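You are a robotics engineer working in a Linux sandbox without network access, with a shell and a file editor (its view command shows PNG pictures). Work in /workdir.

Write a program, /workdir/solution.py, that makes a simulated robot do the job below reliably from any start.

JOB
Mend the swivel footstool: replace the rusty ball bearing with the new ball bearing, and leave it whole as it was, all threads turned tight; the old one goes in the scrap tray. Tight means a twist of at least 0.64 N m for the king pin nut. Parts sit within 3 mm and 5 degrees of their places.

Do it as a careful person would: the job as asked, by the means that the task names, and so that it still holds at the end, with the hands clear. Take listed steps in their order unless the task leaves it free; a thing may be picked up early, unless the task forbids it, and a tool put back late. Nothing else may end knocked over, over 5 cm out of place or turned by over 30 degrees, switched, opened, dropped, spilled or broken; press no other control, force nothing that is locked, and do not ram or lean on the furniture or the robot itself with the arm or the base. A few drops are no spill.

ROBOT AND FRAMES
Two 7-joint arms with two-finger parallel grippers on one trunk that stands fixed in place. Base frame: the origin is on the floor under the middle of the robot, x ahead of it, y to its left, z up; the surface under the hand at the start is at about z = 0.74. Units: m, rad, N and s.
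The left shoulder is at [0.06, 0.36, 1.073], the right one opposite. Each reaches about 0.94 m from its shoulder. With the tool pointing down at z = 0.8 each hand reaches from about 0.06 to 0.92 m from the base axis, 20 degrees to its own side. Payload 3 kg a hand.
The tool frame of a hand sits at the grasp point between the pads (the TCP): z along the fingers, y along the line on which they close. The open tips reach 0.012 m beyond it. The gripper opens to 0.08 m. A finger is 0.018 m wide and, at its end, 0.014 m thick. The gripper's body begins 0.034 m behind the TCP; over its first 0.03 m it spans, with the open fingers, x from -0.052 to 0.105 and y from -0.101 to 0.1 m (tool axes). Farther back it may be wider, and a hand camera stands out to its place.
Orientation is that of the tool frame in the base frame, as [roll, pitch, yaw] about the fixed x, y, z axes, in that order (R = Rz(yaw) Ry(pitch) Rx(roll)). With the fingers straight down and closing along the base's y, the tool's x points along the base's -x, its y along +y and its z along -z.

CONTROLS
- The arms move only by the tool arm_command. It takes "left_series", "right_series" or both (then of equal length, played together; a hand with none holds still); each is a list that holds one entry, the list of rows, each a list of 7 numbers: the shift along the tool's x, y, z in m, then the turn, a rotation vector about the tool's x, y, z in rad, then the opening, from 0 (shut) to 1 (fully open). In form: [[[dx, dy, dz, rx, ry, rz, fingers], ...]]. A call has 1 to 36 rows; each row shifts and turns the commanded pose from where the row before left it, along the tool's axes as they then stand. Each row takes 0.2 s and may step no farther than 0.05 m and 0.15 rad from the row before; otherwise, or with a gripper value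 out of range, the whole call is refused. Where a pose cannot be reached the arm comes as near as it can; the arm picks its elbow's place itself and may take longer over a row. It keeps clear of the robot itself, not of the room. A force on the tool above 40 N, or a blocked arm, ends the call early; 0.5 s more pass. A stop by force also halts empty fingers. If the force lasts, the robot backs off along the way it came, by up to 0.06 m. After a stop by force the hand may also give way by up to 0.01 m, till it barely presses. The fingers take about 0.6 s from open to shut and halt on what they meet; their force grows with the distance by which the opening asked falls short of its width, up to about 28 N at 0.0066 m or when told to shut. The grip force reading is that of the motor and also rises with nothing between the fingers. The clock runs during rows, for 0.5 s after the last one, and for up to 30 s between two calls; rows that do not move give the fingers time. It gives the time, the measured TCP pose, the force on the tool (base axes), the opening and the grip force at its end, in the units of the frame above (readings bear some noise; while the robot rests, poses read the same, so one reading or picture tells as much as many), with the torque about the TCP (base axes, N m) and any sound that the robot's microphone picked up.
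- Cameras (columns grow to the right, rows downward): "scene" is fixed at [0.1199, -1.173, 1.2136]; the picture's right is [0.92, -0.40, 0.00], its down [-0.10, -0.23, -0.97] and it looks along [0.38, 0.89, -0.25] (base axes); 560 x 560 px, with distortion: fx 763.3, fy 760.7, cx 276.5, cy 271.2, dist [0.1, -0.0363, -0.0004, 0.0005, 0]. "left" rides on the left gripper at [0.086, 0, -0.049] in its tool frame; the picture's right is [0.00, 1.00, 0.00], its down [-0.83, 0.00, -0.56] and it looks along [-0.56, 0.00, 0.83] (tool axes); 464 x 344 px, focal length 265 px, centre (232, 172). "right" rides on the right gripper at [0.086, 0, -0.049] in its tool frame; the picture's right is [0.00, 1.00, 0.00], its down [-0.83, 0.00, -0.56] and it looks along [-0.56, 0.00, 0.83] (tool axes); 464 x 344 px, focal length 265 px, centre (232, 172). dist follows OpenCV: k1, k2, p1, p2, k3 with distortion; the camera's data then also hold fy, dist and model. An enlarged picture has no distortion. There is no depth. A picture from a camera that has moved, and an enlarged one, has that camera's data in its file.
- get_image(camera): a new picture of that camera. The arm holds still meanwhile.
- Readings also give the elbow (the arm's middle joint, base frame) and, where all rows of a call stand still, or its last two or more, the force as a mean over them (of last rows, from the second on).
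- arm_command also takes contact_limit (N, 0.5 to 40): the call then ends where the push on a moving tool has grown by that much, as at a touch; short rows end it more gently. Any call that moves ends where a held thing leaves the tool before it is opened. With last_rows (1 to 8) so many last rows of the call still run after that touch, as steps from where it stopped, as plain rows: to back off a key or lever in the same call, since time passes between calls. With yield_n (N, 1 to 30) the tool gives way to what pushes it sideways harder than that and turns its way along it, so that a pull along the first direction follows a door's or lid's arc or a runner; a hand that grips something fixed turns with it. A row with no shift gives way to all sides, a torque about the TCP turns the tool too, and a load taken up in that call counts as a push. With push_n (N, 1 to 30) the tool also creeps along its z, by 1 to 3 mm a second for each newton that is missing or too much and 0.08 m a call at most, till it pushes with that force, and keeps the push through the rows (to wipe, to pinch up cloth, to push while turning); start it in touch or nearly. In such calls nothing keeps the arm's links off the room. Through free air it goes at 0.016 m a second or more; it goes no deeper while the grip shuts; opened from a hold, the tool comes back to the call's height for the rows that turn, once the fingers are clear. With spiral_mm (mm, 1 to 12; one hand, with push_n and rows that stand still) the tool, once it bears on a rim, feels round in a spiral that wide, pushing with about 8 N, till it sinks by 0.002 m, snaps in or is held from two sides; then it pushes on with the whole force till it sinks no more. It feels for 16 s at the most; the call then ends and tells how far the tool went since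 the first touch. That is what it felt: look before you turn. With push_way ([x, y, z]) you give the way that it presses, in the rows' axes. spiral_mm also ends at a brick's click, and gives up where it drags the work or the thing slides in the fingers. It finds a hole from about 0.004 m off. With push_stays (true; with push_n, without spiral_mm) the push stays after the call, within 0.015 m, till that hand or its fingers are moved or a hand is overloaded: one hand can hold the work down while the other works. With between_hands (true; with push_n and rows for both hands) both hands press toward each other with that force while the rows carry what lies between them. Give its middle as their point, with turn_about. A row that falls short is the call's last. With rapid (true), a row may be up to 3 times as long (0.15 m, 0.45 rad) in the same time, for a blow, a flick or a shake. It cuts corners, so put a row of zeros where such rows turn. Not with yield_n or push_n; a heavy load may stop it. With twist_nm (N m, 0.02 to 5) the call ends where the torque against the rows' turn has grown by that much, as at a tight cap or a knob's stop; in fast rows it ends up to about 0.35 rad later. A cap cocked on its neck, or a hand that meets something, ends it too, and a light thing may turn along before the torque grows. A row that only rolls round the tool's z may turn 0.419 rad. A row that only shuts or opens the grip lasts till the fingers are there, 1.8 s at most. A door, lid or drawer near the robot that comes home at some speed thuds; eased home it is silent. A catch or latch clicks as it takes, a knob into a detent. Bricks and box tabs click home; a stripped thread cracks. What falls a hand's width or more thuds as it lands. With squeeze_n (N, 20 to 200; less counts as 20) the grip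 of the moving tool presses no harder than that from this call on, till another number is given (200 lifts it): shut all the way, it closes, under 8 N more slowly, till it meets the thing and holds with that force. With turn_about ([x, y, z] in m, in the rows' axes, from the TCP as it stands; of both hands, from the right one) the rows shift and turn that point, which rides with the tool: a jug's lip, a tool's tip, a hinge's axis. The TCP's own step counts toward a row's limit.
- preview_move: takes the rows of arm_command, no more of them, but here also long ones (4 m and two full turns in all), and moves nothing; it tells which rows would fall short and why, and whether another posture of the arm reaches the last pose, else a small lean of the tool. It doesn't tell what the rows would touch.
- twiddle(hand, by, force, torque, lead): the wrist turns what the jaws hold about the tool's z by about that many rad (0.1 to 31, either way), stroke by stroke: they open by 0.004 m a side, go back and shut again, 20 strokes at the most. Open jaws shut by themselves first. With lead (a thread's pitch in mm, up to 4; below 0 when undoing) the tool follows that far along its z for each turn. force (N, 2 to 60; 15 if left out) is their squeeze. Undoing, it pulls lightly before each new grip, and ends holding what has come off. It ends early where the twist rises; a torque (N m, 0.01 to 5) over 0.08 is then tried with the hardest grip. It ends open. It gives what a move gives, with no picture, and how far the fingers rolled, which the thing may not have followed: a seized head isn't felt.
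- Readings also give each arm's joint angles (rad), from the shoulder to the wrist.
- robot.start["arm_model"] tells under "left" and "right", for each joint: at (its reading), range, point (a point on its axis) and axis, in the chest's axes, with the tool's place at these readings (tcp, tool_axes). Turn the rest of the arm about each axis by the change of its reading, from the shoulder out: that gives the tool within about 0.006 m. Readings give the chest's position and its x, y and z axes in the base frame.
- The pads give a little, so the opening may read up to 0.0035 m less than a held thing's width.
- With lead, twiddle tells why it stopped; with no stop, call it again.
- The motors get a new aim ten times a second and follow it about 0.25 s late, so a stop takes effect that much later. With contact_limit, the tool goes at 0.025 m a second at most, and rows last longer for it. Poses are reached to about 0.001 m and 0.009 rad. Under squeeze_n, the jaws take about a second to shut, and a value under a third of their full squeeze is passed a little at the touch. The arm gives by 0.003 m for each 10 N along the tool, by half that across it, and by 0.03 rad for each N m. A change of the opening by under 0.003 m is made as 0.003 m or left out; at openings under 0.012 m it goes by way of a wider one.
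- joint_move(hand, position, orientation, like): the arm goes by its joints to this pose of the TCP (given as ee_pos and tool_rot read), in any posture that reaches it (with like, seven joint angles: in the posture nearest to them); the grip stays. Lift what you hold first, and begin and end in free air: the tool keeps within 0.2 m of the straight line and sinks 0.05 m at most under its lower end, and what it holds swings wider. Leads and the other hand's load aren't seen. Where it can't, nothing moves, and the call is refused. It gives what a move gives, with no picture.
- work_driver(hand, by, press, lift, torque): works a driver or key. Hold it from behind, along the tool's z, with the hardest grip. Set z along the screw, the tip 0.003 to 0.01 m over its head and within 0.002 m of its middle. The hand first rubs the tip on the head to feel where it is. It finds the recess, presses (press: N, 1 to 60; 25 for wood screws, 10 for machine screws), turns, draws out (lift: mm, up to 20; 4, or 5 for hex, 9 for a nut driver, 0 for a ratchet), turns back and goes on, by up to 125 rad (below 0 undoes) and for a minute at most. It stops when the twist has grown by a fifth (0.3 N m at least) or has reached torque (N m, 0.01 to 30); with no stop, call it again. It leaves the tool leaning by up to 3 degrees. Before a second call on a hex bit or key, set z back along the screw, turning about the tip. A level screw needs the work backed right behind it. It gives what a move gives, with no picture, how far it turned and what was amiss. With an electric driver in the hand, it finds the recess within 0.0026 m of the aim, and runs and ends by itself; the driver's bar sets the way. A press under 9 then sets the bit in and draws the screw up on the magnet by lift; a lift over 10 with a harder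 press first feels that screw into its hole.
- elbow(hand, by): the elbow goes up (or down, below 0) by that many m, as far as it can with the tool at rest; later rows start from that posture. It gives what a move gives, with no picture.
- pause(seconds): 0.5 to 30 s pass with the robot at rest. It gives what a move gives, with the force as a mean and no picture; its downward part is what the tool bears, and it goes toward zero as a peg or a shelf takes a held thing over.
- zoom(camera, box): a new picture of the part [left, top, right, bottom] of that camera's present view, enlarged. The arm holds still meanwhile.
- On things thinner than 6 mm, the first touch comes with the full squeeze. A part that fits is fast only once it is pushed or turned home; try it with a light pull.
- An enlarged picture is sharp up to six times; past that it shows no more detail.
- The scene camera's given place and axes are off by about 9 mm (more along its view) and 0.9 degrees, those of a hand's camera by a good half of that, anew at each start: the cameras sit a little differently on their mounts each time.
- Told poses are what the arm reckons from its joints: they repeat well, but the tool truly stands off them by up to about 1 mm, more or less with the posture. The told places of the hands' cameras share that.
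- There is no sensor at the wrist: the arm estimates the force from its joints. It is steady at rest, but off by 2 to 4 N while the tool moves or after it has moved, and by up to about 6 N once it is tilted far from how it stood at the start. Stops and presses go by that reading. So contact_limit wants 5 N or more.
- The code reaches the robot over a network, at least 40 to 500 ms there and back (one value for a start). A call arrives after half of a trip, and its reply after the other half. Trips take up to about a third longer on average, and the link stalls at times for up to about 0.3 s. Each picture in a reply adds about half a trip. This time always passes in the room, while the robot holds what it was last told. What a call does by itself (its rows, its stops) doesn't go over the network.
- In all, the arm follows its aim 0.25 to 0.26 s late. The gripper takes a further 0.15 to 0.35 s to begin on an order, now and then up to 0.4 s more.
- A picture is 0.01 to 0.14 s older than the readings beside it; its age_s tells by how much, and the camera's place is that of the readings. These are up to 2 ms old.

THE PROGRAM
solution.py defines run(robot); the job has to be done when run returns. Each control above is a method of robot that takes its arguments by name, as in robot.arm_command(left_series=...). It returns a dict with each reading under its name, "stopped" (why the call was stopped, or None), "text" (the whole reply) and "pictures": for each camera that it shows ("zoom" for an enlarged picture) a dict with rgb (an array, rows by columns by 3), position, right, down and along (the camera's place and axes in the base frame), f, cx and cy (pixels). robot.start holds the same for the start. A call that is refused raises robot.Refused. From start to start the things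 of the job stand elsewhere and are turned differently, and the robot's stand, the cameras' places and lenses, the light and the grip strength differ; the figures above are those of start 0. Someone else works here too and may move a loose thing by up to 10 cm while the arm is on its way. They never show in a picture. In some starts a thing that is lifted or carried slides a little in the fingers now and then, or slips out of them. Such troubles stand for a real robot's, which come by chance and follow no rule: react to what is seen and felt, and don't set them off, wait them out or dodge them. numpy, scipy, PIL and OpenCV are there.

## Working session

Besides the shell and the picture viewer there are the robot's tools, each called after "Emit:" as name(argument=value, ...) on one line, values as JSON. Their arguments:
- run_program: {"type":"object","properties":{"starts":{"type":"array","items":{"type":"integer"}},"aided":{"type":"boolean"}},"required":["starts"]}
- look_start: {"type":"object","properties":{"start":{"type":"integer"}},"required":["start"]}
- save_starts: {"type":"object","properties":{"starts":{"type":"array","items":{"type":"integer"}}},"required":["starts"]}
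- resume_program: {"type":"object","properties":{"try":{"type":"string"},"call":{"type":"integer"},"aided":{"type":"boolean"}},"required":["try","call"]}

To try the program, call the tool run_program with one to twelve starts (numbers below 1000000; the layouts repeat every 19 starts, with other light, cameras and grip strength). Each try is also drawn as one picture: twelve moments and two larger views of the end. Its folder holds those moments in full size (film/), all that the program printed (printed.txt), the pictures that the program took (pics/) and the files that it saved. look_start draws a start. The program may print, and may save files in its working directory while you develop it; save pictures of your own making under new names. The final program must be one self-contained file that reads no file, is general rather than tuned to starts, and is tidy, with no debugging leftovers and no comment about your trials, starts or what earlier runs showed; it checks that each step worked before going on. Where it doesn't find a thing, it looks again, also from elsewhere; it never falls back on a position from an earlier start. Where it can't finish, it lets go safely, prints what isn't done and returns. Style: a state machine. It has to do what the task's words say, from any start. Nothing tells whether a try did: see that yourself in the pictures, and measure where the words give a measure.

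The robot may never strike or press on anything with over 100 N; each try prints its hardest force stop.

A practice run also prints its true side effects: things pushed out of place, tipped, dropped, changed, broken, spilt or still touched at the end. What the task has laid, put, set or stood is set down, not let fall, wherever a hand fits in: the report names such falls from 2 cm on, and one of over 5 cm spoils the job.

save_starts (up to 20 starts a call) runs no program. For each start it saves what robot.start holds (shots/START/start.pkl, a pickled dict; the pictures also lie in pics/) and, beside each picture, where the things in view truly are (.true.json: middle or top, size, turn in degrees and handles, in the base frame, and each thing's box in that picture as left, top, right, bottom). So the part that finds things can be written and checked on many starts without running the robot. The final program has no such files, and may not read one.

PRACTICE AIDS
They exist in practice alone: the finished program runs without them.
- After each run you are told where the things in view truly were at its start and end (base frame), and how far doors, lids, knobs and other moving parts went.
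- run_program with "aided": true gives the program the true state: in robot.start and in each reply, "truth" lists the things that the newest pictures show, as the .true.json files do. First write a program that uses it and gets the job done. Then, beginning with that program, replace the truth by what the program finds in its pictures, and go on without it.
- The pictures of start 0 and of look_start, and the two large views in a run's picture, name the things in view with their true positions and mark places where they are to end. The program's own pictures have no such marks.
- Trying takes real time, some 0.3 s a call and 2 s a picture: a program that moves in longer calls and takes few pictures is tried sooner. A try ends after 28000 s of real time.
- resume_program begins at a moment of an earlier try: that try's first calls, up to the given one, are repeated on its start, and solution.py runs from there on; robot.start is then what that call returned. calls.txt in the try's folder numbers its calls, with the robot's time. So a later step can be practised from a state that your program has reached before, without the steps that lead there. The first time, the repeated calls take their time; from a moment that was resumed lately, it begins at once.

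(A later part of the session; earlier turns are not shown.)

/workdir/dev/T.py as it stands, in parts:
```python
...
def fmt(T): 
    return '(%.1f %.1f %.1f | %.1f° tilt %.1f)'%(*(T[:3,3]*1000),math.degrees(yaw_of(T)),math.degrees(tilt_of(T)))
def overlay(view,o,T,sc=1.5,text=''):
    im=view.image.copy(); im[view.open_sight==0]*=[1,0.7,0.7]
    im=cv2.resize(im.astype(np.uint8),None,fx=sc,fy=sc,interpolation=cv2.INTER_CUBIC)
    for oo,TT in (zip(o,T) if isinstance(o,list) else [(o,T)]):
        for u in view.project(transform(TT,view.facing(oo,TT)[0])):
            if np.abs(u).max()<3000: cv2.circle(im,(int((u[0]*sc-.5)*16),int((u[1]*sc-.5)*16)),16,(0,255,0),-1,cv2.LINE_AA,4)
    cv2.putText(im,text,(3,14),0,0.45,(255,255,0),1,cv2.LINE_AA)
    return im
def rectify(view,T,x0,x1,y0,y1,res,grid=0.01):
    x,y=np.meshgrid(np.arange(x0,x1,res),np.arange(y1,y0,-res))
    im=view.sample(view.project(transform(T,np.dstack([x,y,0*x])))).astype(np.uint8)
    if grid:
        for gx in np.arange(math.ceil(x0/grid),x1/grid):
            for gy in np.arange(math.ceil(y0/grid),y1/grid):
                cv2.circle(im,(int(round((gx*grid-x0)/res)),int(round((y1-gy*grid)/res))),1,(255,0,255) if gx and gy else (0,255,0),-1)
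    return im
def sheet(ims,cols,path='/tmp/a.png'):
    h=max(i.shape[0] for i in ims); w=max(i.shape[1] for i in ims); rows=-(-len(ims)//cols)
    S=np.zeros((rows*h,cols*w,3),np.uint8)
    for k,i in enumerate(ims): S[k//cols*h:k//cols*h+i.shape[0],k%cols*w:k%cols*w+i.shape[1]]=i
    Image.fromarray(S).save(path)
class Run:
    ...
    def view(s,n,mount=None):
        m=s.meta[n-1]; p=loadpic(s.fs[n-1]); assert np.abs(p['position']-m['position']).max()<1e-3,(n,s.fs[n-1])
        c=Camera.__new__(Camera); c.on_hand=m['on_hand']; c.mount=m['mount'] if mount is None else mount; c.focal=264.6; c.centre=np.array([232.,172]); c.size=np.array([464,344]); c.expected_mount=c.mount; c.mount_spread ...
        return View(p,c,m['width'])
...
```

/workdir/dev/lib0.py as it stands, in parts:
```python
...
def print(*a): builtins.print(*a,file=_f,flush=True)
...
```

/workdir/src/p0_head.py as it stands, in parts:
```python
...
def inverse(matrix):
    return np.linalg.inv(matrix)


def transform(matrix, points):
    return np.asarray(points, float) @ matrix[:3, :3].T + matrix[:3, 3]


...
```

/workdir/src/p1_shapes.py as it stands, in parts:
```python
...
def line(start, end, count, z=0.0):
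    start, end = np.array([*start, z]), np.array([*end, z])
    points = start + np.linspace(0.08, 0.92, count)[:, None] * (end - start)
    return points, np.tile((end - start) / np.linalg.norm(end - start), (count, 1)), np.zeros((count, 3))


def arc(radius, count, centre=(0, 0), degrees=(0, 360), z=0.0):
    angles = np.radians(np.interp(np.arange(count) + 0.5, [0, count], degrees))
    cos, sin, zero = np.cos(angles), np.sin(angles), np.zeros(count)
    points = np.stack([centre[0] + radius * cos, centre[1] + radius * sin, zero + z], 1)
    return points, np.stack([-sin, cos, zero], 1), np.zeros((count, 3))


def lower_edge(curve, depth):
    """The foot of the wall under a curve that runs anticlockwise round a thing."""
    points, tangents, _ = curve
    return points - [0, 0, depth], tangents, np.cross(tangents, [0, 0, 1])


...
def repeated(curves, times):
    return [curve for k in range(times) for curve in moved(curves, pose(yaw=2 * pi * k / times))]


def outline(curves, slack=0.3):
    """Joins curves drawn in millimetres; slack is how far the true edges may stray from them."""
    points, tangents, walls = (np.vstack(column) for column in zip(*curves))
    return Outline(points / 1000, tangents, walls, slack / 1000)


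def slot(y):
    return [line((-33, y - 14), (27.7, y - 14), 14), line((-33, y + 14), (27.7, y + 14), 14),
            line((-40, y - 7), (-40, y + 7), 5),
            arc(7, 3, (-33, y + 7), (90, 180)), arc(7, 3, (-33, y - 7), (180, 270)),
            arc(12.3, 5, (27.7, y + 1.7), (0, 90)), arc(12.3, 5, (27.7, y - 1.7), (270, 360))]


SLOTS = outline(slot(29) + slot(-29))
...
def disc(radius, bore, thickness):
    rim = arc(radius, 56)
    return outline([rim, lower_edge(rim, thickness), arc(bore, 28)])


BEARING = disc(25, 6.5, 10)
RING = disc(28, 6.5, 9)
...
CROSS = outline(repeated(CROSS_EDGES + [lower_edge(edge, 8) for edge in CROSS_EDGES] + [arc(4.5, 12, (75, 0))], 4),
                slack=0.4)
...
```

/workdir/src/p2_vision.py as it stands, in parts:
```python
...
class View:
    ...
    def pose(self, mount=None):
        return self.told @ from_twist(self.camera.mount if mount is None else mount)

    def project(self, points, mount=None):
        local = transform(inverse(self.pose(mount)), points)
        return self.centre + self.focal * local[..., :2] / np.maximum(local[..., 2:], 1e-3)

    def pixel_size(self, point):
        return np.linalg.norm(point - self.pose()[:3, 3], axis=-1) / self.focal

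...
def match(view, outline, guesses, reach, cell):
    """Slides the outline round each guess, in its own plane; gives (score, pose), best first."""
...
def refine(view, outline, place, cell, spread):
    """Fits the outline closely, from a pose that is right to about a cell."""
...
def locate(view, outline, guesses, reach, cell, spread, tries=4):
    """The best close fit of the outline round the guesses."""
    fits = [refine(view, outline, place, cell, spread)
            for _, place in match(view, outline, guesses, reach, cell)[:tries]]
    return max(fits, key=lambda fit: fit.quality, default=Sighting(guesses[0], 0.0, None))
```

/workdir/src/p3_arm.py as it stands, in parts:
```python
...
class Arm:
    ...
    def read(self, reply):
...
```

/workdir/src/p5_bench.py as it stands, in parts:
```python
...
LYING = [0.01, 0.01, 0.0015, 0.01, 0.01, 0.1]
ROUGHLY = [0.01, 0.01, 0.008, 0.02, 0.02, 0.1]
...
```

View /tmp/a.png

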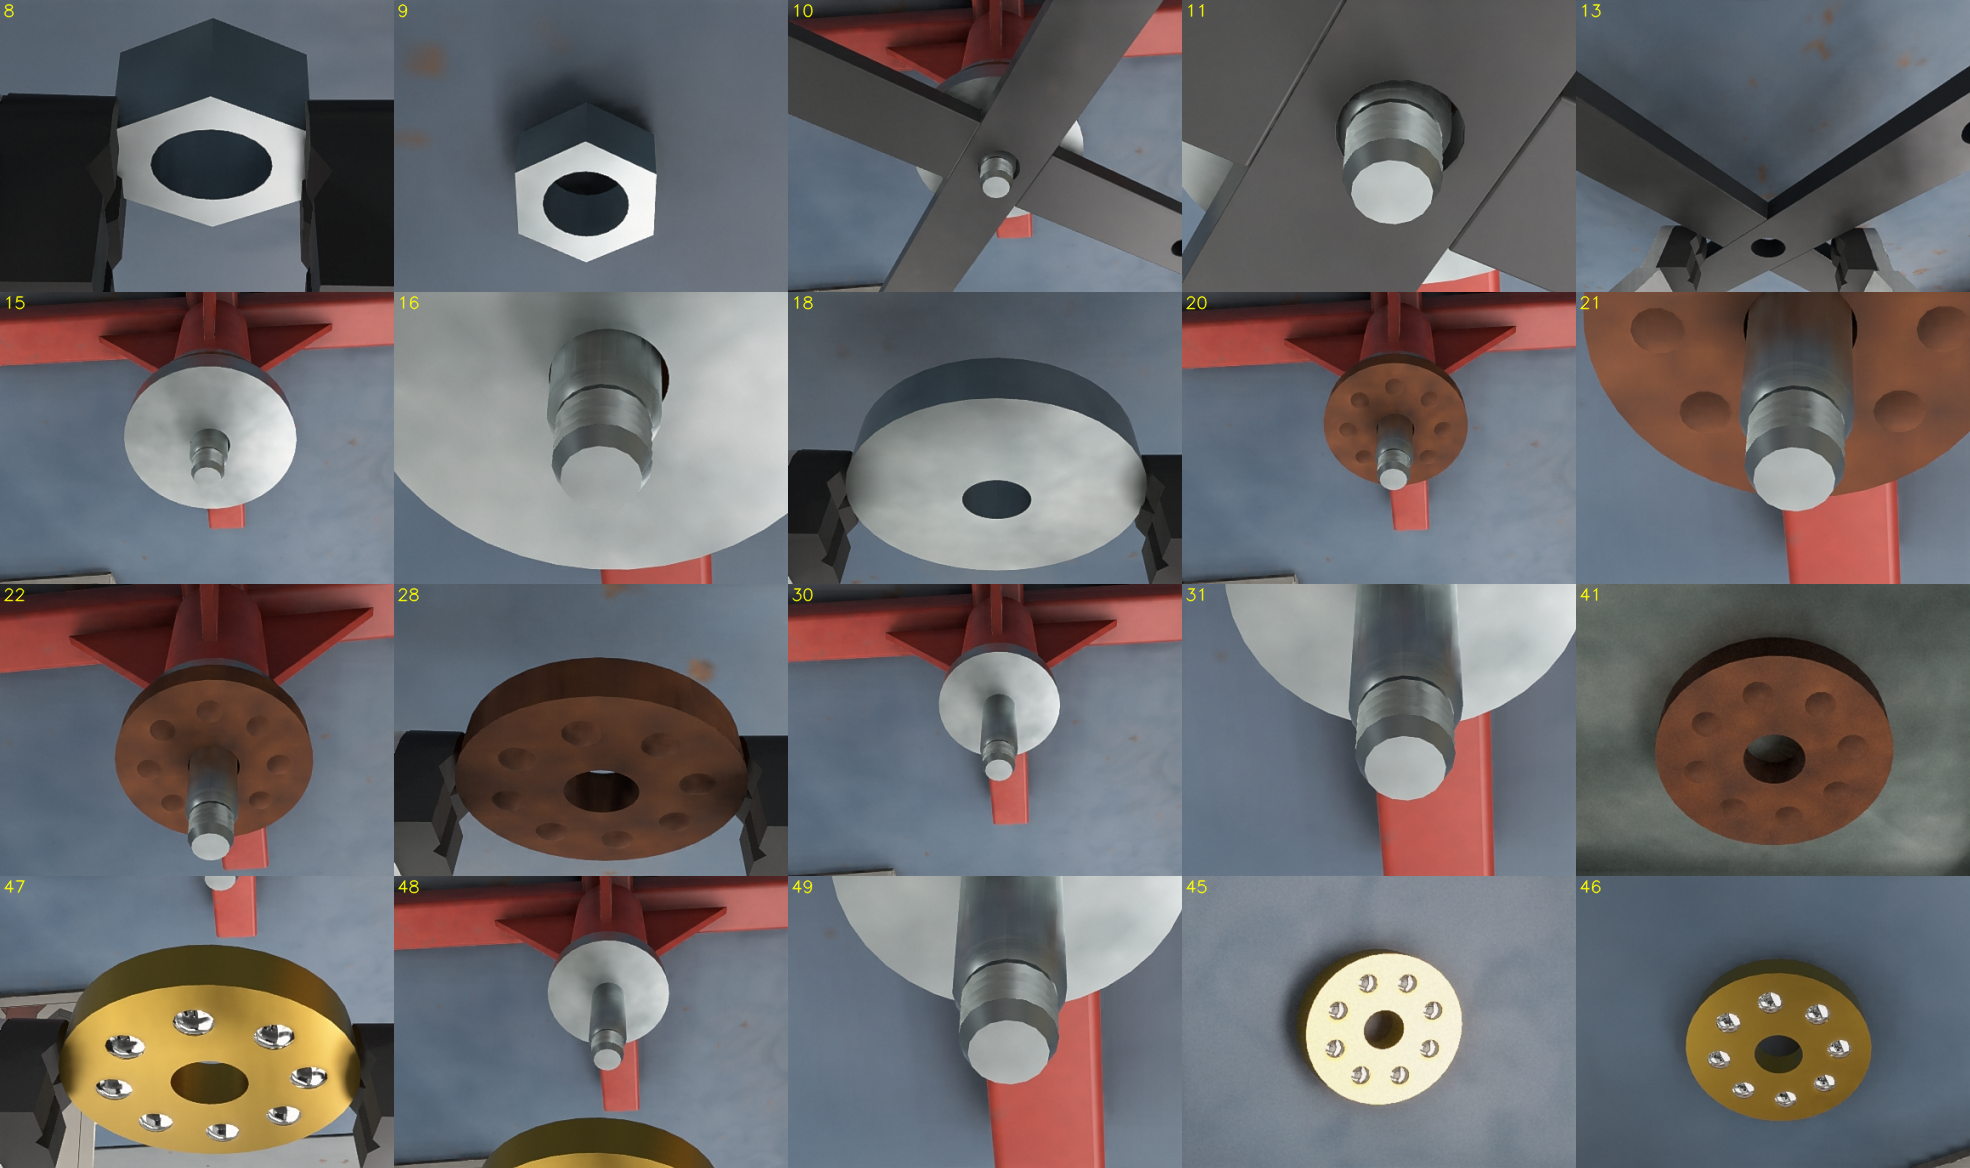

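```bash
cd /workdir; cat > /tmp/t.py <<'E'
exec(open('/workdir/dev/T.py').read())
r=Run('027_start3')
ims=[]
Z=0.8846
def bestr(v,T,rs,z=0,deg=(0,360),cell=0.0004,reach=0.004):
    out=[]
    for R in rs:
        o=outline([arc(R,40,z=z,degrees=deg)],0.1)
        f=locate(v,o,[T],reach,cell,[0.01,0.01,1e-5,1e-4,1e-4,1e-4])
        e=f.edges; res=((v.project(transform(f.place,e.points))-e.pixels)*e.normals).sum(1)
        out.append((np.median(np.abs(res)),R,f.quality,f.place))
    b=min(out,key=lambda o:o[0]); print('R',b[1],'res %.2f q %.2f'%(b[0],b[2]),fmt(b[3])); return b[3]
T0=pose(0.601,0.287,Z)
for n in (11,16,21,31,49):
    v=r.view(n); T=bestr(v,T0,np.arange(3.5,4.3,0.05))
for n in (30,48):
    v=r.view(n); bestr(v,T,np.arange(23,26,0.2),z=-36,cell=0.0007)
v=r.view(11); bestr(v,T,np.arange(6,7.2,0.1),z=-9)
o=outline([arc(3.85,24),arc(5,16,z=-2,degrees=(90,270)),arc(5,16,z=-7.5,degrees=(90,270)),arc(6,16,z=-9.5,degrees=(90,270))])
for n in (11,16,21,31):
    v=r.view(n); ims.append(overlay(v,o,T@pose(yaw=radians(-8)),1.6))
sheet(ims,2)
E
python3 /tmp/t.py
```

```text
R 4.049999999999998 res 0.21 q 1.00 (602.4 287.1 884.6 | 0.0° tilt 0.0)
R 4.049999999999998 res 0.21 q 0.68 (602.2 287.1 884.6 | 0.0° tilt 0.0)
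R 4.049999999999998 res 0.20 q 1.00 (602.3 288.0 884.6 | -0.0° tilt 0.0)
R 3.9999999999999982 res 0.20 q 1.00 (602.1 288.6 884.6 | -0.0° tilt 0.0)
R 3.9999999999999982 res 0.19 q 1.00 (602.1 288.6 884.6 | -0.0° tilt 0.0)
R 23.4 res 0.41 q 0.28 (603.1 288.9 884.6 | 0.0° tilt 0.0)
R 23.799999999999997 res 0.39 q 0.30 (601.8 286.7 884.6 | 0.0° tilt 0.0)
R 6.6999999999999975 res 0.24 q 0.69 (601.8 287.9 884.6 | -0.0° tilt 0.0)
```

View /tmp/a.png

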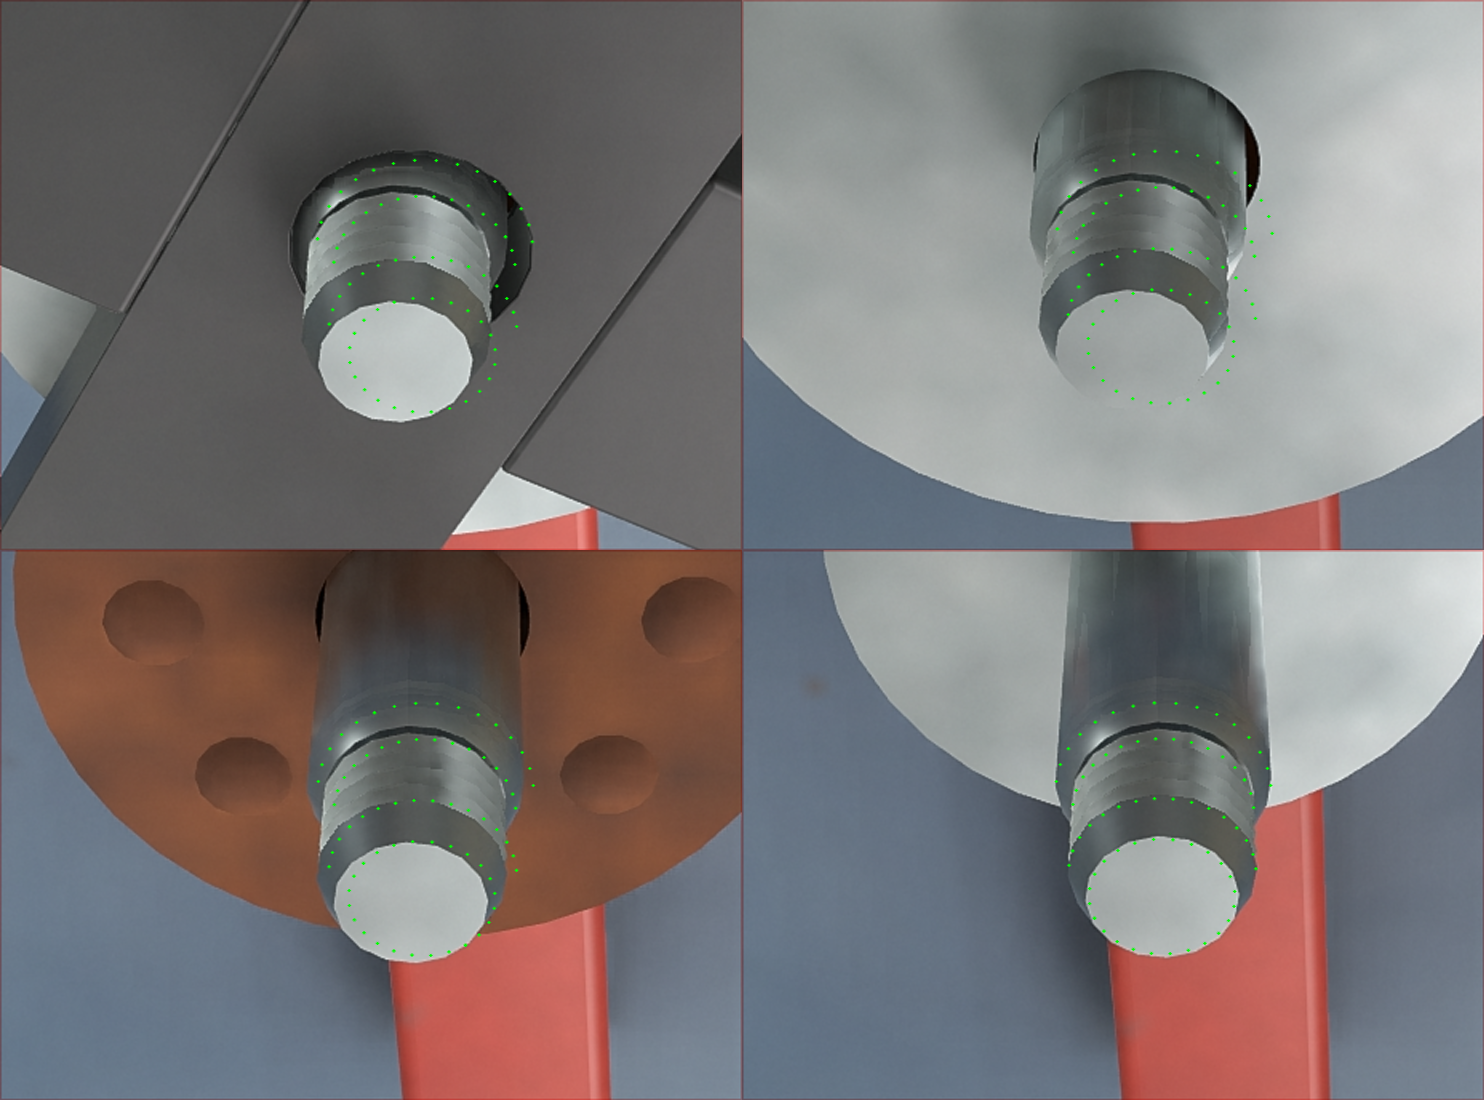

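```bash
cd /workdir; cat > /tmp/t.py <<'E'
exec(open('/workdir/dev/T.py').read())
r=Run('027_start3')
ims=[]
Z=0.8846
PIN=outline([arc(4.0,28),lower_edge(arc(5,28),2.2),lower_edge(arc(5,28),8.0)],0.2)
FIX=[0.01,0.01,1e-4,1e-3,1e-3,1e-3]
for n in (10,11,15,16,20,21,30,31,48,49):
    v=r.view(n); cell=max(0.0003,v.pixel_size(np.array([0.6,0.287,Z])))
    fs=[refine(v,PIN,p,cell,FIX) for s,p in match(v,PIN,[pose(0.601,0.287,Z)],0.015,cell)]
    print(n,'%.2f'%(cell*1000),[(fmt(f.place),round(float(f.quality),2)) for f in fs])
    if n in (16,31): ims.append(overlay(v,PIN,fs[0].place,1.3))
for n,T,o in ((22,pose(0.6022,0.288,Z-0.026),BEARING),(28,r.view(28).hand@pose(0.0001,0.0016,-0.004),BEARING),(47,r.view(47).hand@pose(0.0002,0.0016,-0.0037),BEARING),(13,r.view(13).hand@pose(0.0002,0.0016,-0.0063,radians(-44.6)),CROSS)):
    v=r.view(n); f=refine(v,o,T,0.0007,LYING); print(n,f.quality,fmt(f.place)); ims.append(overlay(v,o,f.place,1.3))
sheet(ims,3)
E
python3 /tmp/t.py
```

```text
10 0.30 [('(602.3 287.1 884.6 | -0.0° tilt 0.0)', 0.94), ('(595.7 289.5 884.6 | 0.0° tilt 0.0)', 0.23), ('(598.2 288.5 884.6 | 0.0° tilt 0.0)', 0.17)]
11 0.30 [('(602.3 287.2 884.6 | -0.0° tilt 0.0)', 0.9), ('(595.6 289.4 884.6 | -0.0° tilt 0.0)', 0.35), ('(599.5 287.6 884.6 | 0.0° tilt 0.0)', 0.34)]
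15 0.30 [('(602.1 287.1 884.6 | 0.0° tilt 0.0)', 0.71), ('(595.5 288.7 884.6 | 0.0° tilt 0.0)', 0.34), ('(587.5 287.2 884.6 | -0.0° tilt 0.0)', 0.14)]
16 0.30 [('(602.0 287.1 884.6 | -0.0° tilt 0.0)', 0.79), ('(594.7 288.3 884.6 | 0.0° tilt 0.0)', 0.49), ('(591.8 290.2 884.6 | -0.0° tilt 0.0)', 0.24)]
20 0.30 [('(602.2 288.0 884.6 | 0.0° tilt 0.0)', 0.85), ('(595.0 289.0 884.6 | 0.0° tilt 0.0)', 0.19), ('(589.7 289.2 884.6 | -0.0° tilt 0.0)', 0.19)]
21 0.30 [('(602.2 288.0 884.6 | -0.0° tilt 0.0)', 0.9), ('(594.8 289.1 884.6 | 0.0° tilt 0.0)', 0.28), ('(605.3 287.7 884.6 | 0.0° tilt 0.0)', 0.25)]
30 0.30 [('(602.0 288.6 884.6 | 0.0° tilt 0.0)', 0.88), ('(586.9 289.7 884.6 | 0.0° tilt 0.0)', 0.06), ('(594.7 289.9 884.6 | 0.0° tilt 0.0)', 0.21)]
31 0.30 [('(602.0 288.6 884.6 | 0.0° tilt 0.0)', 0.92), ('(594.9 289.9 884.6 | -0.0° tilt 0.0)', 0.37), ('(590.5 299.3 884.6 | -0.0° tilt 0.0)', 0.17)]
48 0.30 [('(602.0 288.6 884.6 | -0.0° tilt 0.0)', 0.94), ('(594.7 290.1 884.6 | 0.0° tilt 0.0)', 0.23), ('(586.9 291.0 884.6 | -0.0° tilt 0.0)', 0.08)]
49 0.30 [('(602.0 288.6 884.6 | -0.0° tilt 0.0)', 0.92), ('(594.9 289.6 884.6 | 0.0° tilt 0.0)', 0.31), ('(587.2 290.9 884.6 | 0.0° tilt 0.0)', 0.36)]
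22 0.6627191 (601.7 288.4 857.9 | -0.7° tilt 0.2)
28 0.52695936 (447.2 -26.3 788.5 | -44.1° tilt 0.3)
47 0.7764706 (600.2 287.9 941.4 | -7.8° tilt 0.2)
13 0.64615387 (369.8 172.1 788.1 | -76.4° tilt 0.1)
```

View /tmp/a.png

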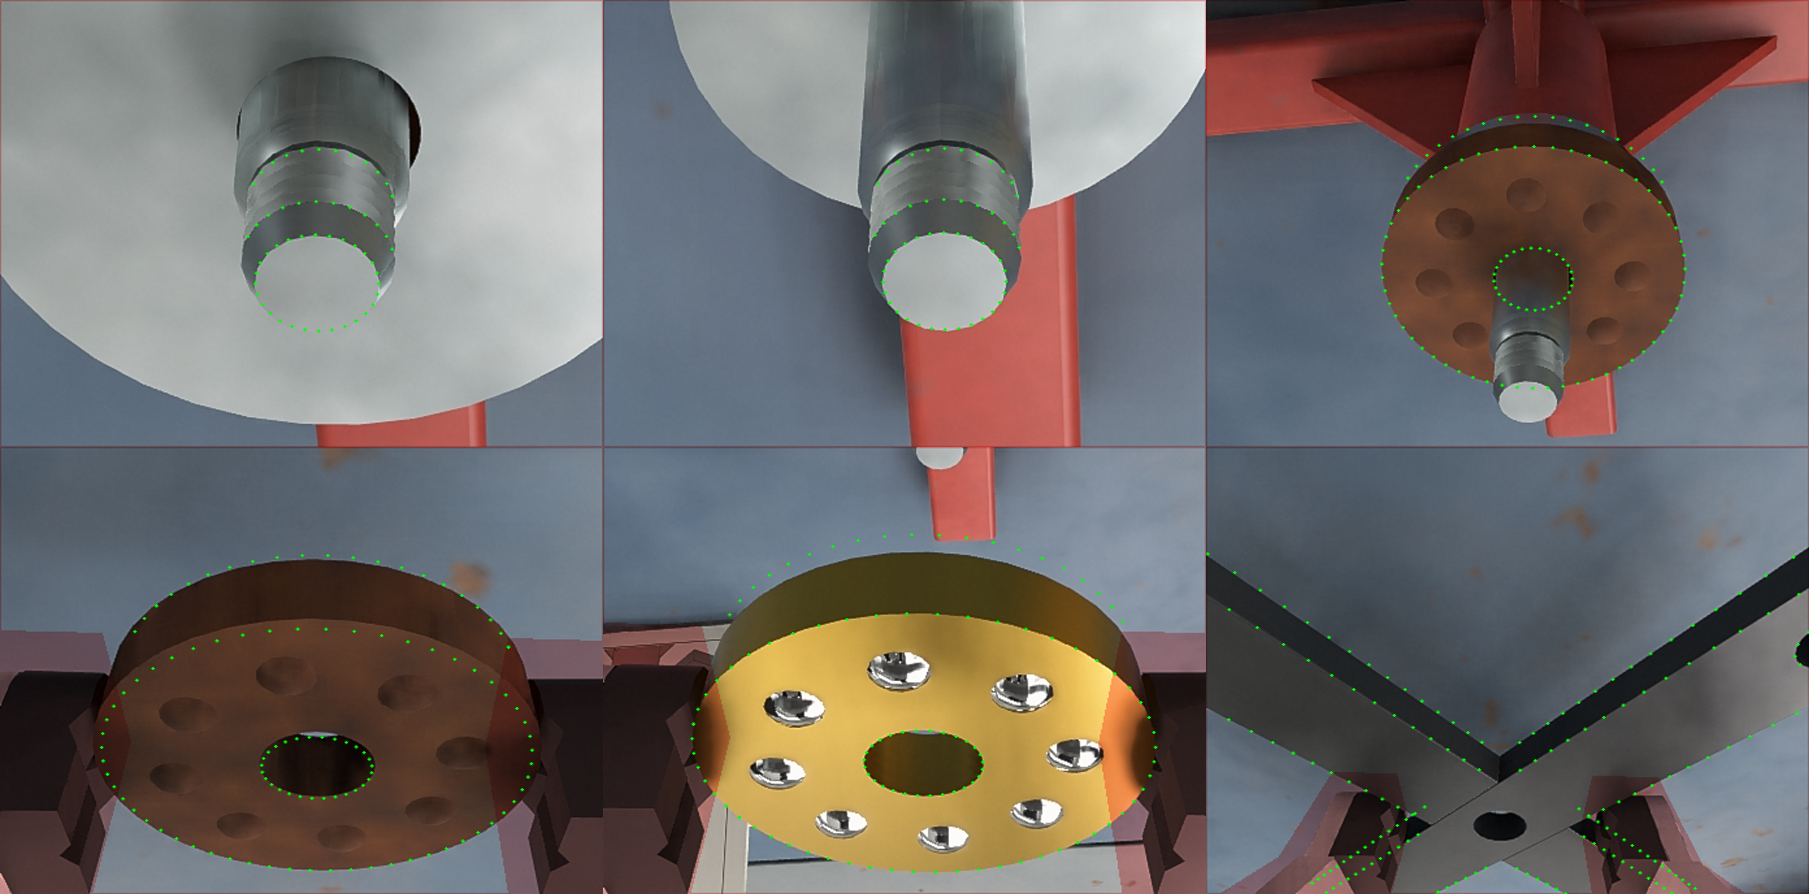

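```bash
cd /workdir; cat > /tmp/t.py <<'E'
exec(open('/workdir/dev/T.py').read())
r=Run('027_start3')
def score(v,o,T,spread,cell=0.0005):
    f=refine(v,o,T,cell,spread); f=refine(v,o,f.place,cell,spread); e=f.edges
    res=((v.project(transform(f.place,e.points))-e.pixels)*e.normals).sum(1)
    return round(float(f.quality),2),round(float(np.abs(res).mean()),2),f.place
for n,T in ((28,pose(0.0001,0.0016,-0.004)),(47,pose(0.0002,0.0016,-0.0037))):
    v=r.view(n)
    for th in (7.5,7.8,8,8.2):
      for b in (6.5,6.7):
        q,res,P=score(v,disc(25,b,th),v.hand@T,[0.01,0.01,0.003,0.01,0.01,0.01]); print(n,th,b,q,res,fmt(inverse(v.hand)@P))
v=r.view(18)
for b in (6.3,6.5,6.7):
    q,res,P=score(v,disc(28,b,9),v.hand@pose(-0.0002,0.0016,-0.005),[0.01,0.01,0.003,0.01,0.01,0.01]); print(18,b,q,res,fmt(inverse(v.hand)@P))
for af in (8.5,8.6,8.7,8.8):
  for b,h in ((5.3,7.5),(5.4,7.5),(5.5,7.5),(5.5,8)):
    F=line((af,-4.9),(af,4.9),8); o=outline(repeated([F,lower_edge(F,h)],6)+[arc(b,24)],0.2)
    v=r.view(8); a=score(v,o,v.hand@pose(-0.0035,0.0016,-0.0065,radians(-29.8)),[0.01,0.01,0.01,0.01,0.01,0.1],0.0004)
    w=r.view(9); c=score(w,o,pose(0.4018,0.3789,0.75,radians(-26.4)),[0.01,0.01,0.01,0.01,0.01,0.1],0.0004)
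    u=r.view(3); d=score(u,o,pose(0.6004,0.2859,0.8857,radians(-116.4)),[0.01,0.01,0.01,0.01,0.01,0.1],0.0004)
    print(af,b,h,a[:2],fmt(inverse(v.hand)@a[2]),c[:2],fmt(c[2]),d[:2],fmt(d[2]))
E
python3 /tmp/t.py
```

```text
28 7.5 6.5 1.0 0.18 (-0.1 1.6 -3.8 | -0.0° tilt 0.2)
28 7.5 6.7 0.99 0.38 (-0.0 1.6 -3.9 | 0.0° tilt 0.2)
28 7.8 6.5 0.98 0.25 (0.4 1.6 -4.1 | 0.0° tilt 0.2)
28 7.8 6.7 1.0 0.4 (0.5 1.5 -4.2 | 0.0° tilt 0.3)
28 8 6.5 0.98 0.43 (0.6 1.5 -4.2 | -0.0° tilt 0.3)
28 8 6.7 0.99 0.53 (0.8 1.5 -4.4 | 0.0° tilt 0.4)
28 8.2 6.5 0.99 0.6 (0.8 1.5 -4.4 | -0.0° tilt 0.4)
28 8.2 6.7 0.99 0.66 (1.1 1.5 -4.6 | -0.0° tilt 0.6)
47 7.5 6.5 0.99 0.13 (-0.1 1.6 -3.5 | -0.0° tilt 0.1)
47 7.5 6.7 1.0 0.45 (-0.0 1.6 -3.6 | -0.0° tilt 0.1)
47 7.8 6.5 1.0 0.25 (0.4 1.5 -3.8 | -0.0° tilt 0.2)
47 7.8 6.7 1.0 0.5 (0.5 1.5 -3.9 | -0.0° tilt 0.3)
47 8 6.5 0.99 0.43 (0.7 1.5 -4.0 | 0.0° tilt 0.3)
47 8 6.7 1.0 0.64 (0.8 1.5 -4.0 | -0.0° tilt 0.4)
47 8.2 6.5 0.95 0.55 (0.8 1.5 -4.0 | -0.0° tilt 0.4)
47 8.2 6.7 1.0 0.79 (1.1 1.5 -4.2 | -0.0° tilt 0.5)
18 6.3 1.0 0.36 (-0.3 1.6 -5.0 | 0.0° tilt 0.9)
18 6.5 1.0 0.08 (-0.2 1.6 -5.0 | 0.0° tilt 0.9)
18 6.7 1.0 0.37 (-0.2 1.6 -5.1 | 0.0° tilt 0.9)
8.5 5.3 7.5 (0.97, 0.59) (-3.4 1.6 -6.6 | -29.8° tilt 1.6) (0.98, 0.52) (401.5 378.9 750.3 | -26.4° tilt 0.5) (0.96, 0.67) (600.2 286.0 885.8 | -116.4° tilt 0.6)
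8.5 5.4 7.5 (0.92, 0.73) (-3.5 1.7 -6.5 | -29.7° tilt 1.7) (0.97, 0.76) (401.5 378.9 750.3 | -26.4° tilt 0.6) (0.98, 0.96) (600.3 286.0 885.8 | -116.4° tilt 0.7)
8.5 5.5 7.5 (0.9, 0.83) (-3.5 1.7 -6.5 | -29.6° tilt 1.7) (0.82, 0.74) (401.3 378.9 750.5 | -26.4° tilt 0.8) (0.88, 0.99) (600.2 286.0 885.8 | -116.3° tilt 0.7)
8.5 5.5 8 (0.89, 0.93) (-0.7 1.5 -8.3 | -29.8° tilt 0.3) (0.79, 0.63) (402.2 378.9 749.5 | -26.4° tilt 0.2) (0.87, 0.75) (600.9 285.9 885.2 | -116.4° tilt 0.2)
8.6 5.3 7.5 (1.0, 0.53) (-3.0 1.6 -6.8 | -29.8° tilt 1.8) (0.98, 0.48) (402.4 378.9 749.3 | -26.4° tilt 0.5) (0.9, 0.69) (601.0 285.8 885.0 | -116.3° tilt 0.6)
8.6 5.4 7.5 (0.88, 0.7) (-3.1 1.7 -6.8 | -29.6° tilt 1.9) (0.85, 0.68) (402.7 379.0 749.0 | -26.4° tilt 0.4) (0.9, 0.65) (601.3 285.8 884.7 | -116.4° tilt 0.6)
8.6 5.5 7.5 (0.89, 0.78) (-3.1 1.7 -6.8 | -29.5° tilt 2.0) (0.86, 0.9) (402.6 379.0 749.0 | -26.4° tilt 0.5) (0.88, 0.95) (601.4 285.8 884.6 | -116.4° tilt 0.6)
8.6 5.5 8 (0.97, 0.75) (-0.3 1.5 -8.6 | -29.8° tilt 0.6) (0.99, 0.5) (403.0 379.0 748.6 | -26.4° tilt 0.1) (0.99, 0.61) (601.7 285.7 884.3 | -116.4° tilt 0.2)
8.7 5.3 7.5 (1.0, 0.56) (-2.6 1.6 -7.1 | -29.8° tilt 2.0) (0.98, 0.6) (403.0 379.0 748.7 | -26.4° tilt 0.7) (0.9, 0.66) (601.9 285.7 884.0 | -116.3° tilt 0.5)
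8.7 5.4 7.5 (0.97, 0.61) (-2.6 1.6 -7.1 | -29.7° tilt 2.1) (0.82, 0.14) (404.0 379.0 747.5 | -26.4° tilt 0.2) (0.82, 0.36) (602.3 285.6 883.6 | -116.4° tilt 0.5)
8.7 5.5 7.5 (0.94, 0.65) (-2.7 1.7 -7.0 | -29.6° tilt 2.2) (0.82, 0.44) (404.1 379.0 747.4 | -26.4° tilt 0.2) (0.82, 0.8) (602.3 285.6 883.6 | -116.4° tilt 0.6)
8.7 5.5 8 (1.0, 0.57) (0.1 1.5 -8.8 | -29.8° tilt 0.8) (1.0, 0.42) (403.8 379.0 747.7 | -26.4° tilt 0.3) (0.99, 0.52) (602.5 285.6 883.4 | -116.4° tilt 0.3)
8.8 5.3 7.5 (1.0, 0.63) (-2.1 1.6 -7.4 | -29.8° tilt 2.1) (0.93, 0.76) (403.1 379.0 748.5 | -26.4° tilt 1.3) (0.9, 1.02) (602.2 285.7 883.7 | -116.5° tilt 0.9)
8.8 5.4 7.5 (0.97, 0.67) (-2.1 1.6 -7.4 | -29.8° tilt 2.2) (0.82, 0.12) (404.8 379.0 746.5 | -26.4° tilt 0.2) (0.82, 0.6) (603.0 285.5 882.8 | -116.4° tilt 0.5)
8.8 5.5 7.5 (0.92, 0.71) (-2.2 1.6 -7.3 | -29.6° tilt 2.4) (0.82, 0.25) (405.1 379.0 746.3 | -26.4° tilt 0.2) (0.82, 0.4) (603.3 285.5 882.5 | -116.4° tilt 0.5)
8.8 5.5 8 (1.0, 0.41) (0.6 1.5 -9.1 | -29.8° tilt 1.0) (1.0, 0.35) (404.6 379.0 746.8 | -26.4° tilt 0.4) (0.99, 0.45) (603.2 285.5 882.6 | -116.4° tilt 0.4)
```

```bash
cd /workdir; cat > /tmp/t.py <<'E'
exec(open('/workdir/dev/T.py').read())
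r=Run('027_start3')
def score(v,o,T,spread,cell=0.0005):
    f=refine(v,o,T,cell,spread); f=refine(v,o,f.place,cell,spread); e=f.edges
    res=((v.project(transform(f.place,e.points))-e.pixels)*e.normals).sum(1)
    return round(float(f.quality),2),round(float(np.abs(res).mean()),2),f.place
for n,T in ((29,pose(.4437,-.0253,.7497)),(42,pose(.7159,.0143,.7497)),(46,pose(.7357,.0721,.7497)),(22,pose(.6022,.288,.858)),(27,pose(.6022,.288,.858)),(38,pose(.4438,-.0262,.7494))):
    q,res,P=score(r.view(n),disc(25,6.5,7.5),T,[0.01,0.01,0.003,0.01,0.01,0.01]); print(n,q,res,fmt(P))
for n,T in ((17,pose(.6016,.2877,.868)),(19,pose(.5037,.0803,.7499))):
    q,res,P=score(r.view(n),RING,T,[0.01,0.01,0.003,0.01,0.01,0.01]); print(n,q,res,fmt(P))
for af in (8.65,8.7,8.75):
  for b,h in ((5.35,8.2),(5.35,8.4),(5.4,8.4)):
    F=line((af,-5),(af,5),8); o=outline(repeated([F,lower_edge(F,h)],6)+[arc(b,24)],0.2)
    v=r.view(8); a=score(v,o,v.hand@pose(0,0.0016,-0.0088,radians(-29.8)),[0.01,0.01,0.01,0.01,0.01,0.1],0.0004)
    w=r.view(9); c=score(w,o,pose(0.4035,0.3789,0.748,radians(-26.4)),[0.01,0.01,0.01,0.01,0.01,0.1],0.0004)
    u=r.view(3); d=score(u,o,pose(0.602,0.2857,0.8837,radians(-116.4)),[0.01,0.01,0.01,0.01,0.01,0.1],0.0004)
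    print(af,b,h,a[:2],fmt(inverse(v.hand)@a[2]),c[:2],fmt(c[2]),d[:2],fmt(d[2]))
print([ (t['name'],t.get('size'),t.get('centre')) for t in r.meta[8]['truth']+r.meta[21]['truth']])
E
python3 /tmp/t.py
```

```text
29 1.0 0.11 (443.7 -25.3 749.7 | -0.0° tilt 0.2)
42 0.99 0.11 (715.9 14.3 749.7 | -0.0° tilt 0.1)
46 1.0 0.08 (735.7 72.1 749.6 | 0.0° tilt 0.2)
22 0.79 0.21 (601.7 288.4 857.8 | 0.0° tilt 0.3)
27 0.79 0.16 (601.8 288.1 857.7 | 0.0° tilt 0.2)
38 1.0 0.13 (443.8 -26.2 749.4 | 0.0° tilt 0.2)
17 0.89 0.12 (601.6 287.7 868.1 | -0.0° tilt 0.2)
19 0.87 0.1 (503.7 80.3 749.9 | 0.0° tilt 0.2)
8.65 5.35 8.2 (1.0, 0.11) (0.8 1.5 -9.3 | -29.9° tilt 0.2) (0.99, 0.13) (403.7 379.0 747.8 | -26.4° tilt 0.4) (0.99, 0.12) (602.3 285.6 883.6 | -116.4° tilt 0.3)
8.65 5.35 8.4 (1.0, 0.3) (1.8 1.5 -9.9 | -29.8° tilt 0.5) (1.0, 0.29) (404.1 379.0 747.4 | -26.4° tilt 0.8) (0.97, 0.34) (602.6 285.6 883.3 | -116.4° tilt 0.6)
8.65 5.4 8.4 (1.0, 0.25) (1.9 1.5 -9.9 | -29.9° tilt 0.5) (1.0, 0.34) (404.2 379.0 747.3 | -26.4° tilt 0.8) (0.97, 0.36) (602.7 285.6 883.2 | -116.4° tilt 0.6)
8.7 5.35 8.2 (1.0, 0.16) (1.0 1.5 -9.4 | -29.9° tilt 0.3) (0.99, 0.11) (404.1 379.0 747.4 | -26.4° tilt 0.4) (0.99, 0.16) (602.7 285.6 883.2 | -116.4° tilt 0.3)
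8.7 5.35 8.4 (1.0, 0.34) (2.0 1.5 -10.0 | -29.9° tilt 0.4) (1.0, 0.27) (404.4 379.0 747.0 | -26.4° tilt 0.8) (0.97, 0.35) (603.0 285.5 882.9 | -116.4° tilt 0.6)
8.7 5.4 8.4 (1.0, 0.22) (2.1 1.5 -10.0 | -29.9° tilt 0.4) (1.0, 0.26) (404.5 379.0 746.9 | -26.4° tilt 0.7) (0.97, 0.27) (603.1 285.5 882.8 | -116.4° tilt 0.5)
8.75 5.35 8.2 (0.98, 0.27) (1.2 1.5 -9.5 | -29.8° tilt 0.3) (1.0, 0.17) (404.4 379.0 747.0 | -26.4° tilt 0.3) (0.99, 0.27) (603.0 285.5 882.8 | -116.4° tilt 0.2)
8.75 5.35 8.4 (1.0, 0.41) (2.3 1.4 -10.2 | -29.8° tilt 0.3) (1.0, 0.29) (404.8 379.0 746.6 | -26.4° tilt 0.7) (0.97, 0.39) (603.4 285.5 882.5 | -116.4° tilt 0.6)
8.75 5.4 8.4 (1.0, 0.24) (2.3 1.4 -10.2 | -29.8° tilt 0.3) (1.0, 0.21) (404.9 379.0 746.5 | -26.4° tilt 0.6) (0.97, 0.26) (603.4 285.5 882.4 | -116.4° tilt 0.5)
[('footstool base', [0.28, 0.28, 0.145], [0.602, 0.286, 0.812]), ('new ball bearing', [0.05, 0.05, 0.01], [0.717, 0.013, 0.745]), ('seat cross', [0.18, 0.18, 0.008], [0.602, 0.287, 0.871]), ('round wooden seat', [0.23, 0.23, 0.046], [0.552, 0.59, 0.763]), ('king pin nut', [0.017, 0.02, 0.008], [0.403, 0.378, 0.744]), ('swivel scrap', [0.114, 0.094], None), ('spanner', [0.215, 0.039, 0.011], [0.816, 0.519, 0.745]), ('footstool base', [0.28, 0.28, 0.145], [0.602, 0.287, 0.812]), ('new ball bearing', [0.05, 0.05, 0.01], [0.717, 0.013, 0.745]), ('seat cross', [0.18, 0.18, 0.008], [0.369, 0.169, 0.744]), ('round wooden seat', [0.23, 0.23, 0.046], [0.552, 0.59, 0.763]), ('rusty ball bearing', [0.05, 0.05, 0.01], [0.602, 0.287, 0.853]), ('swivel scrap', [0.114, 0.094], None), ('spanner', [0.215, 0.039, 0.011], [0.816, 0.519, 0.745]), ('leaflet', [0.42, 0.193, 0.265], [0.9, -0.04, 0.873])]
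```

```bash
cd /workdir; cat > /tmp/t.py <<'E'
exec(open('/workdir/dev/T.py').read())
M=np.array([2.14,0.82,8.21,-7,-7.59,-13.28])/1000
r=Run('025_start3'); ims=[]
def rect(v,T,o):
    im=rectify(v,T,-0.05,0.05,-0.05,0.05,0.00015,0)
    for p in o.points: cv2.circle(im,(int(round((p[0]+0.05)/0.00015)),int(round((0.05-p[1])/0.00015))),1,(0,255,0),-1)
    return im
v=r.view(2,M); ims.append(rect(v,v.hand@pose(0.0009,0.0016,0.0088),SLOTS))
r=Run('024_start3')
for n in (19,22):
    v=r.view(n,M); f=refine(v,SLOTS,pose(.6058,.2827,.9091,radians(-7.7)),0.001,ROUGHLY); print(fmt(f.place),f.quality); ims.append(rect(v,f.place,SLOTS))
sheet(ims,3)
E
python3 /tmp/t.py
```

```text
(605.7 282.3 909.5 | -7.6° tilt 0.3) 0.9897959
(606.0 282.6 909.9 | -7.5° tilt 0.2) 1.0
```

View /tmp/a.png

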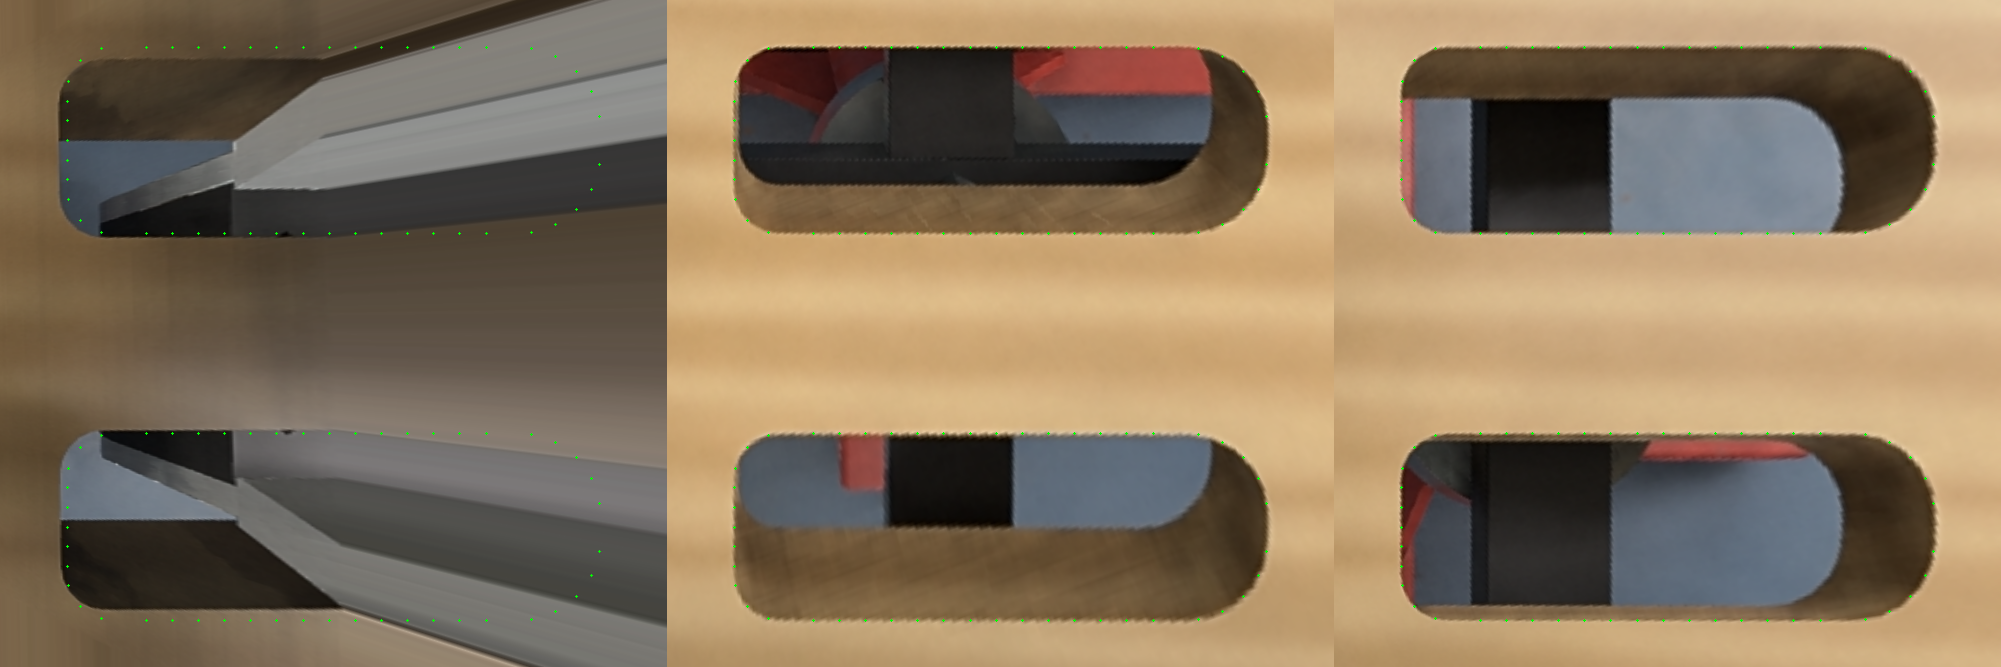

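```bash
cd /workdir; cat > /tmp/t.py <<'E'
exec(open('/workdir/dev/T.py').read())
r=Run('025_start3'); ims=[]
for n,T in ((1,pose(.6052,.2828,.909,radians(-7.6))),(3,pose(.551,.5909,.7865,radians(25.2)))):
    v=r.view(n); P=refine(v,SLOTS,T,0.001,LYING).place; print(fmt(P))
    for R,z in ((115,-4),(115,-2),(115,0),(114,0),(116,0)):
        f=refine(v,outline(slot(29)+slot(-29)+[arc(R,110,z=z)],2.0),T,0.002,LYING); print(R,z,fmt(f.place),round(float(f.quality),2))
    ims.append(overlay(v,outline([arc(115,110,z=0)]),P,1.3))
FEET=outline(repeated([line((70,-13),(140,-13),10),line((140,-13),(140,13),4),line((140,13),(70,13),10)],4),1.5)
v=r.view(37); T=pose(.6057,.2826,.7706,radians(-8))
f=locate(v,FEET,[T@pose(yaw=a) for a in np.arange(-0.3,0.3,0.02)],0.006,0.002,LYING); print(fmt(f.place),f.quality)
ims.append(overlay(v,FEET,f.place,1.3))
sheet(ims,3)
E
python3 /tmp/t.py
```

```text
(605.6 282.6 908.9 | -7.6° tilt 0.2)
115 -4 (605.2 282.8 910.8 | -7.6° tilt 0.6) 0.99
115 -2 (605.7 282.6 909.0 | -7.6° tilt 0.3) 0.99
115 0 (606.3 282.5 907.4 | -7.6° tilt 0.0) 0.98
114 0 (605.8 282.6 908.5 | -7.6° tilt 0.1) 0.98
116 0 (606.8 282.4 906.1 | -7.6° tilt 0.1) 0.98
(551.4 591.1 786.3 | 25.2° tilt 0.3)
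115 -4 (551.0 590.9 788.2 | 25.2° tilt 0.6) 1.0
115 -2 (551.4 591.1 786.5 | 25.2° tilt 0.3) 1.0
115 0 (552.0 591.3 784.8 | 25.2° tilt 0.1) 1.0
114 0 (551.5 591.1 786.0 | 25.2° tilt 0.2) 1.0
116 0 (552.4 591.5 783.6 | 25.2° tilt 0.0) 1.0
(603.8 282.1 769.2 | -7.6° tilt 0.3) 0.45462975
```

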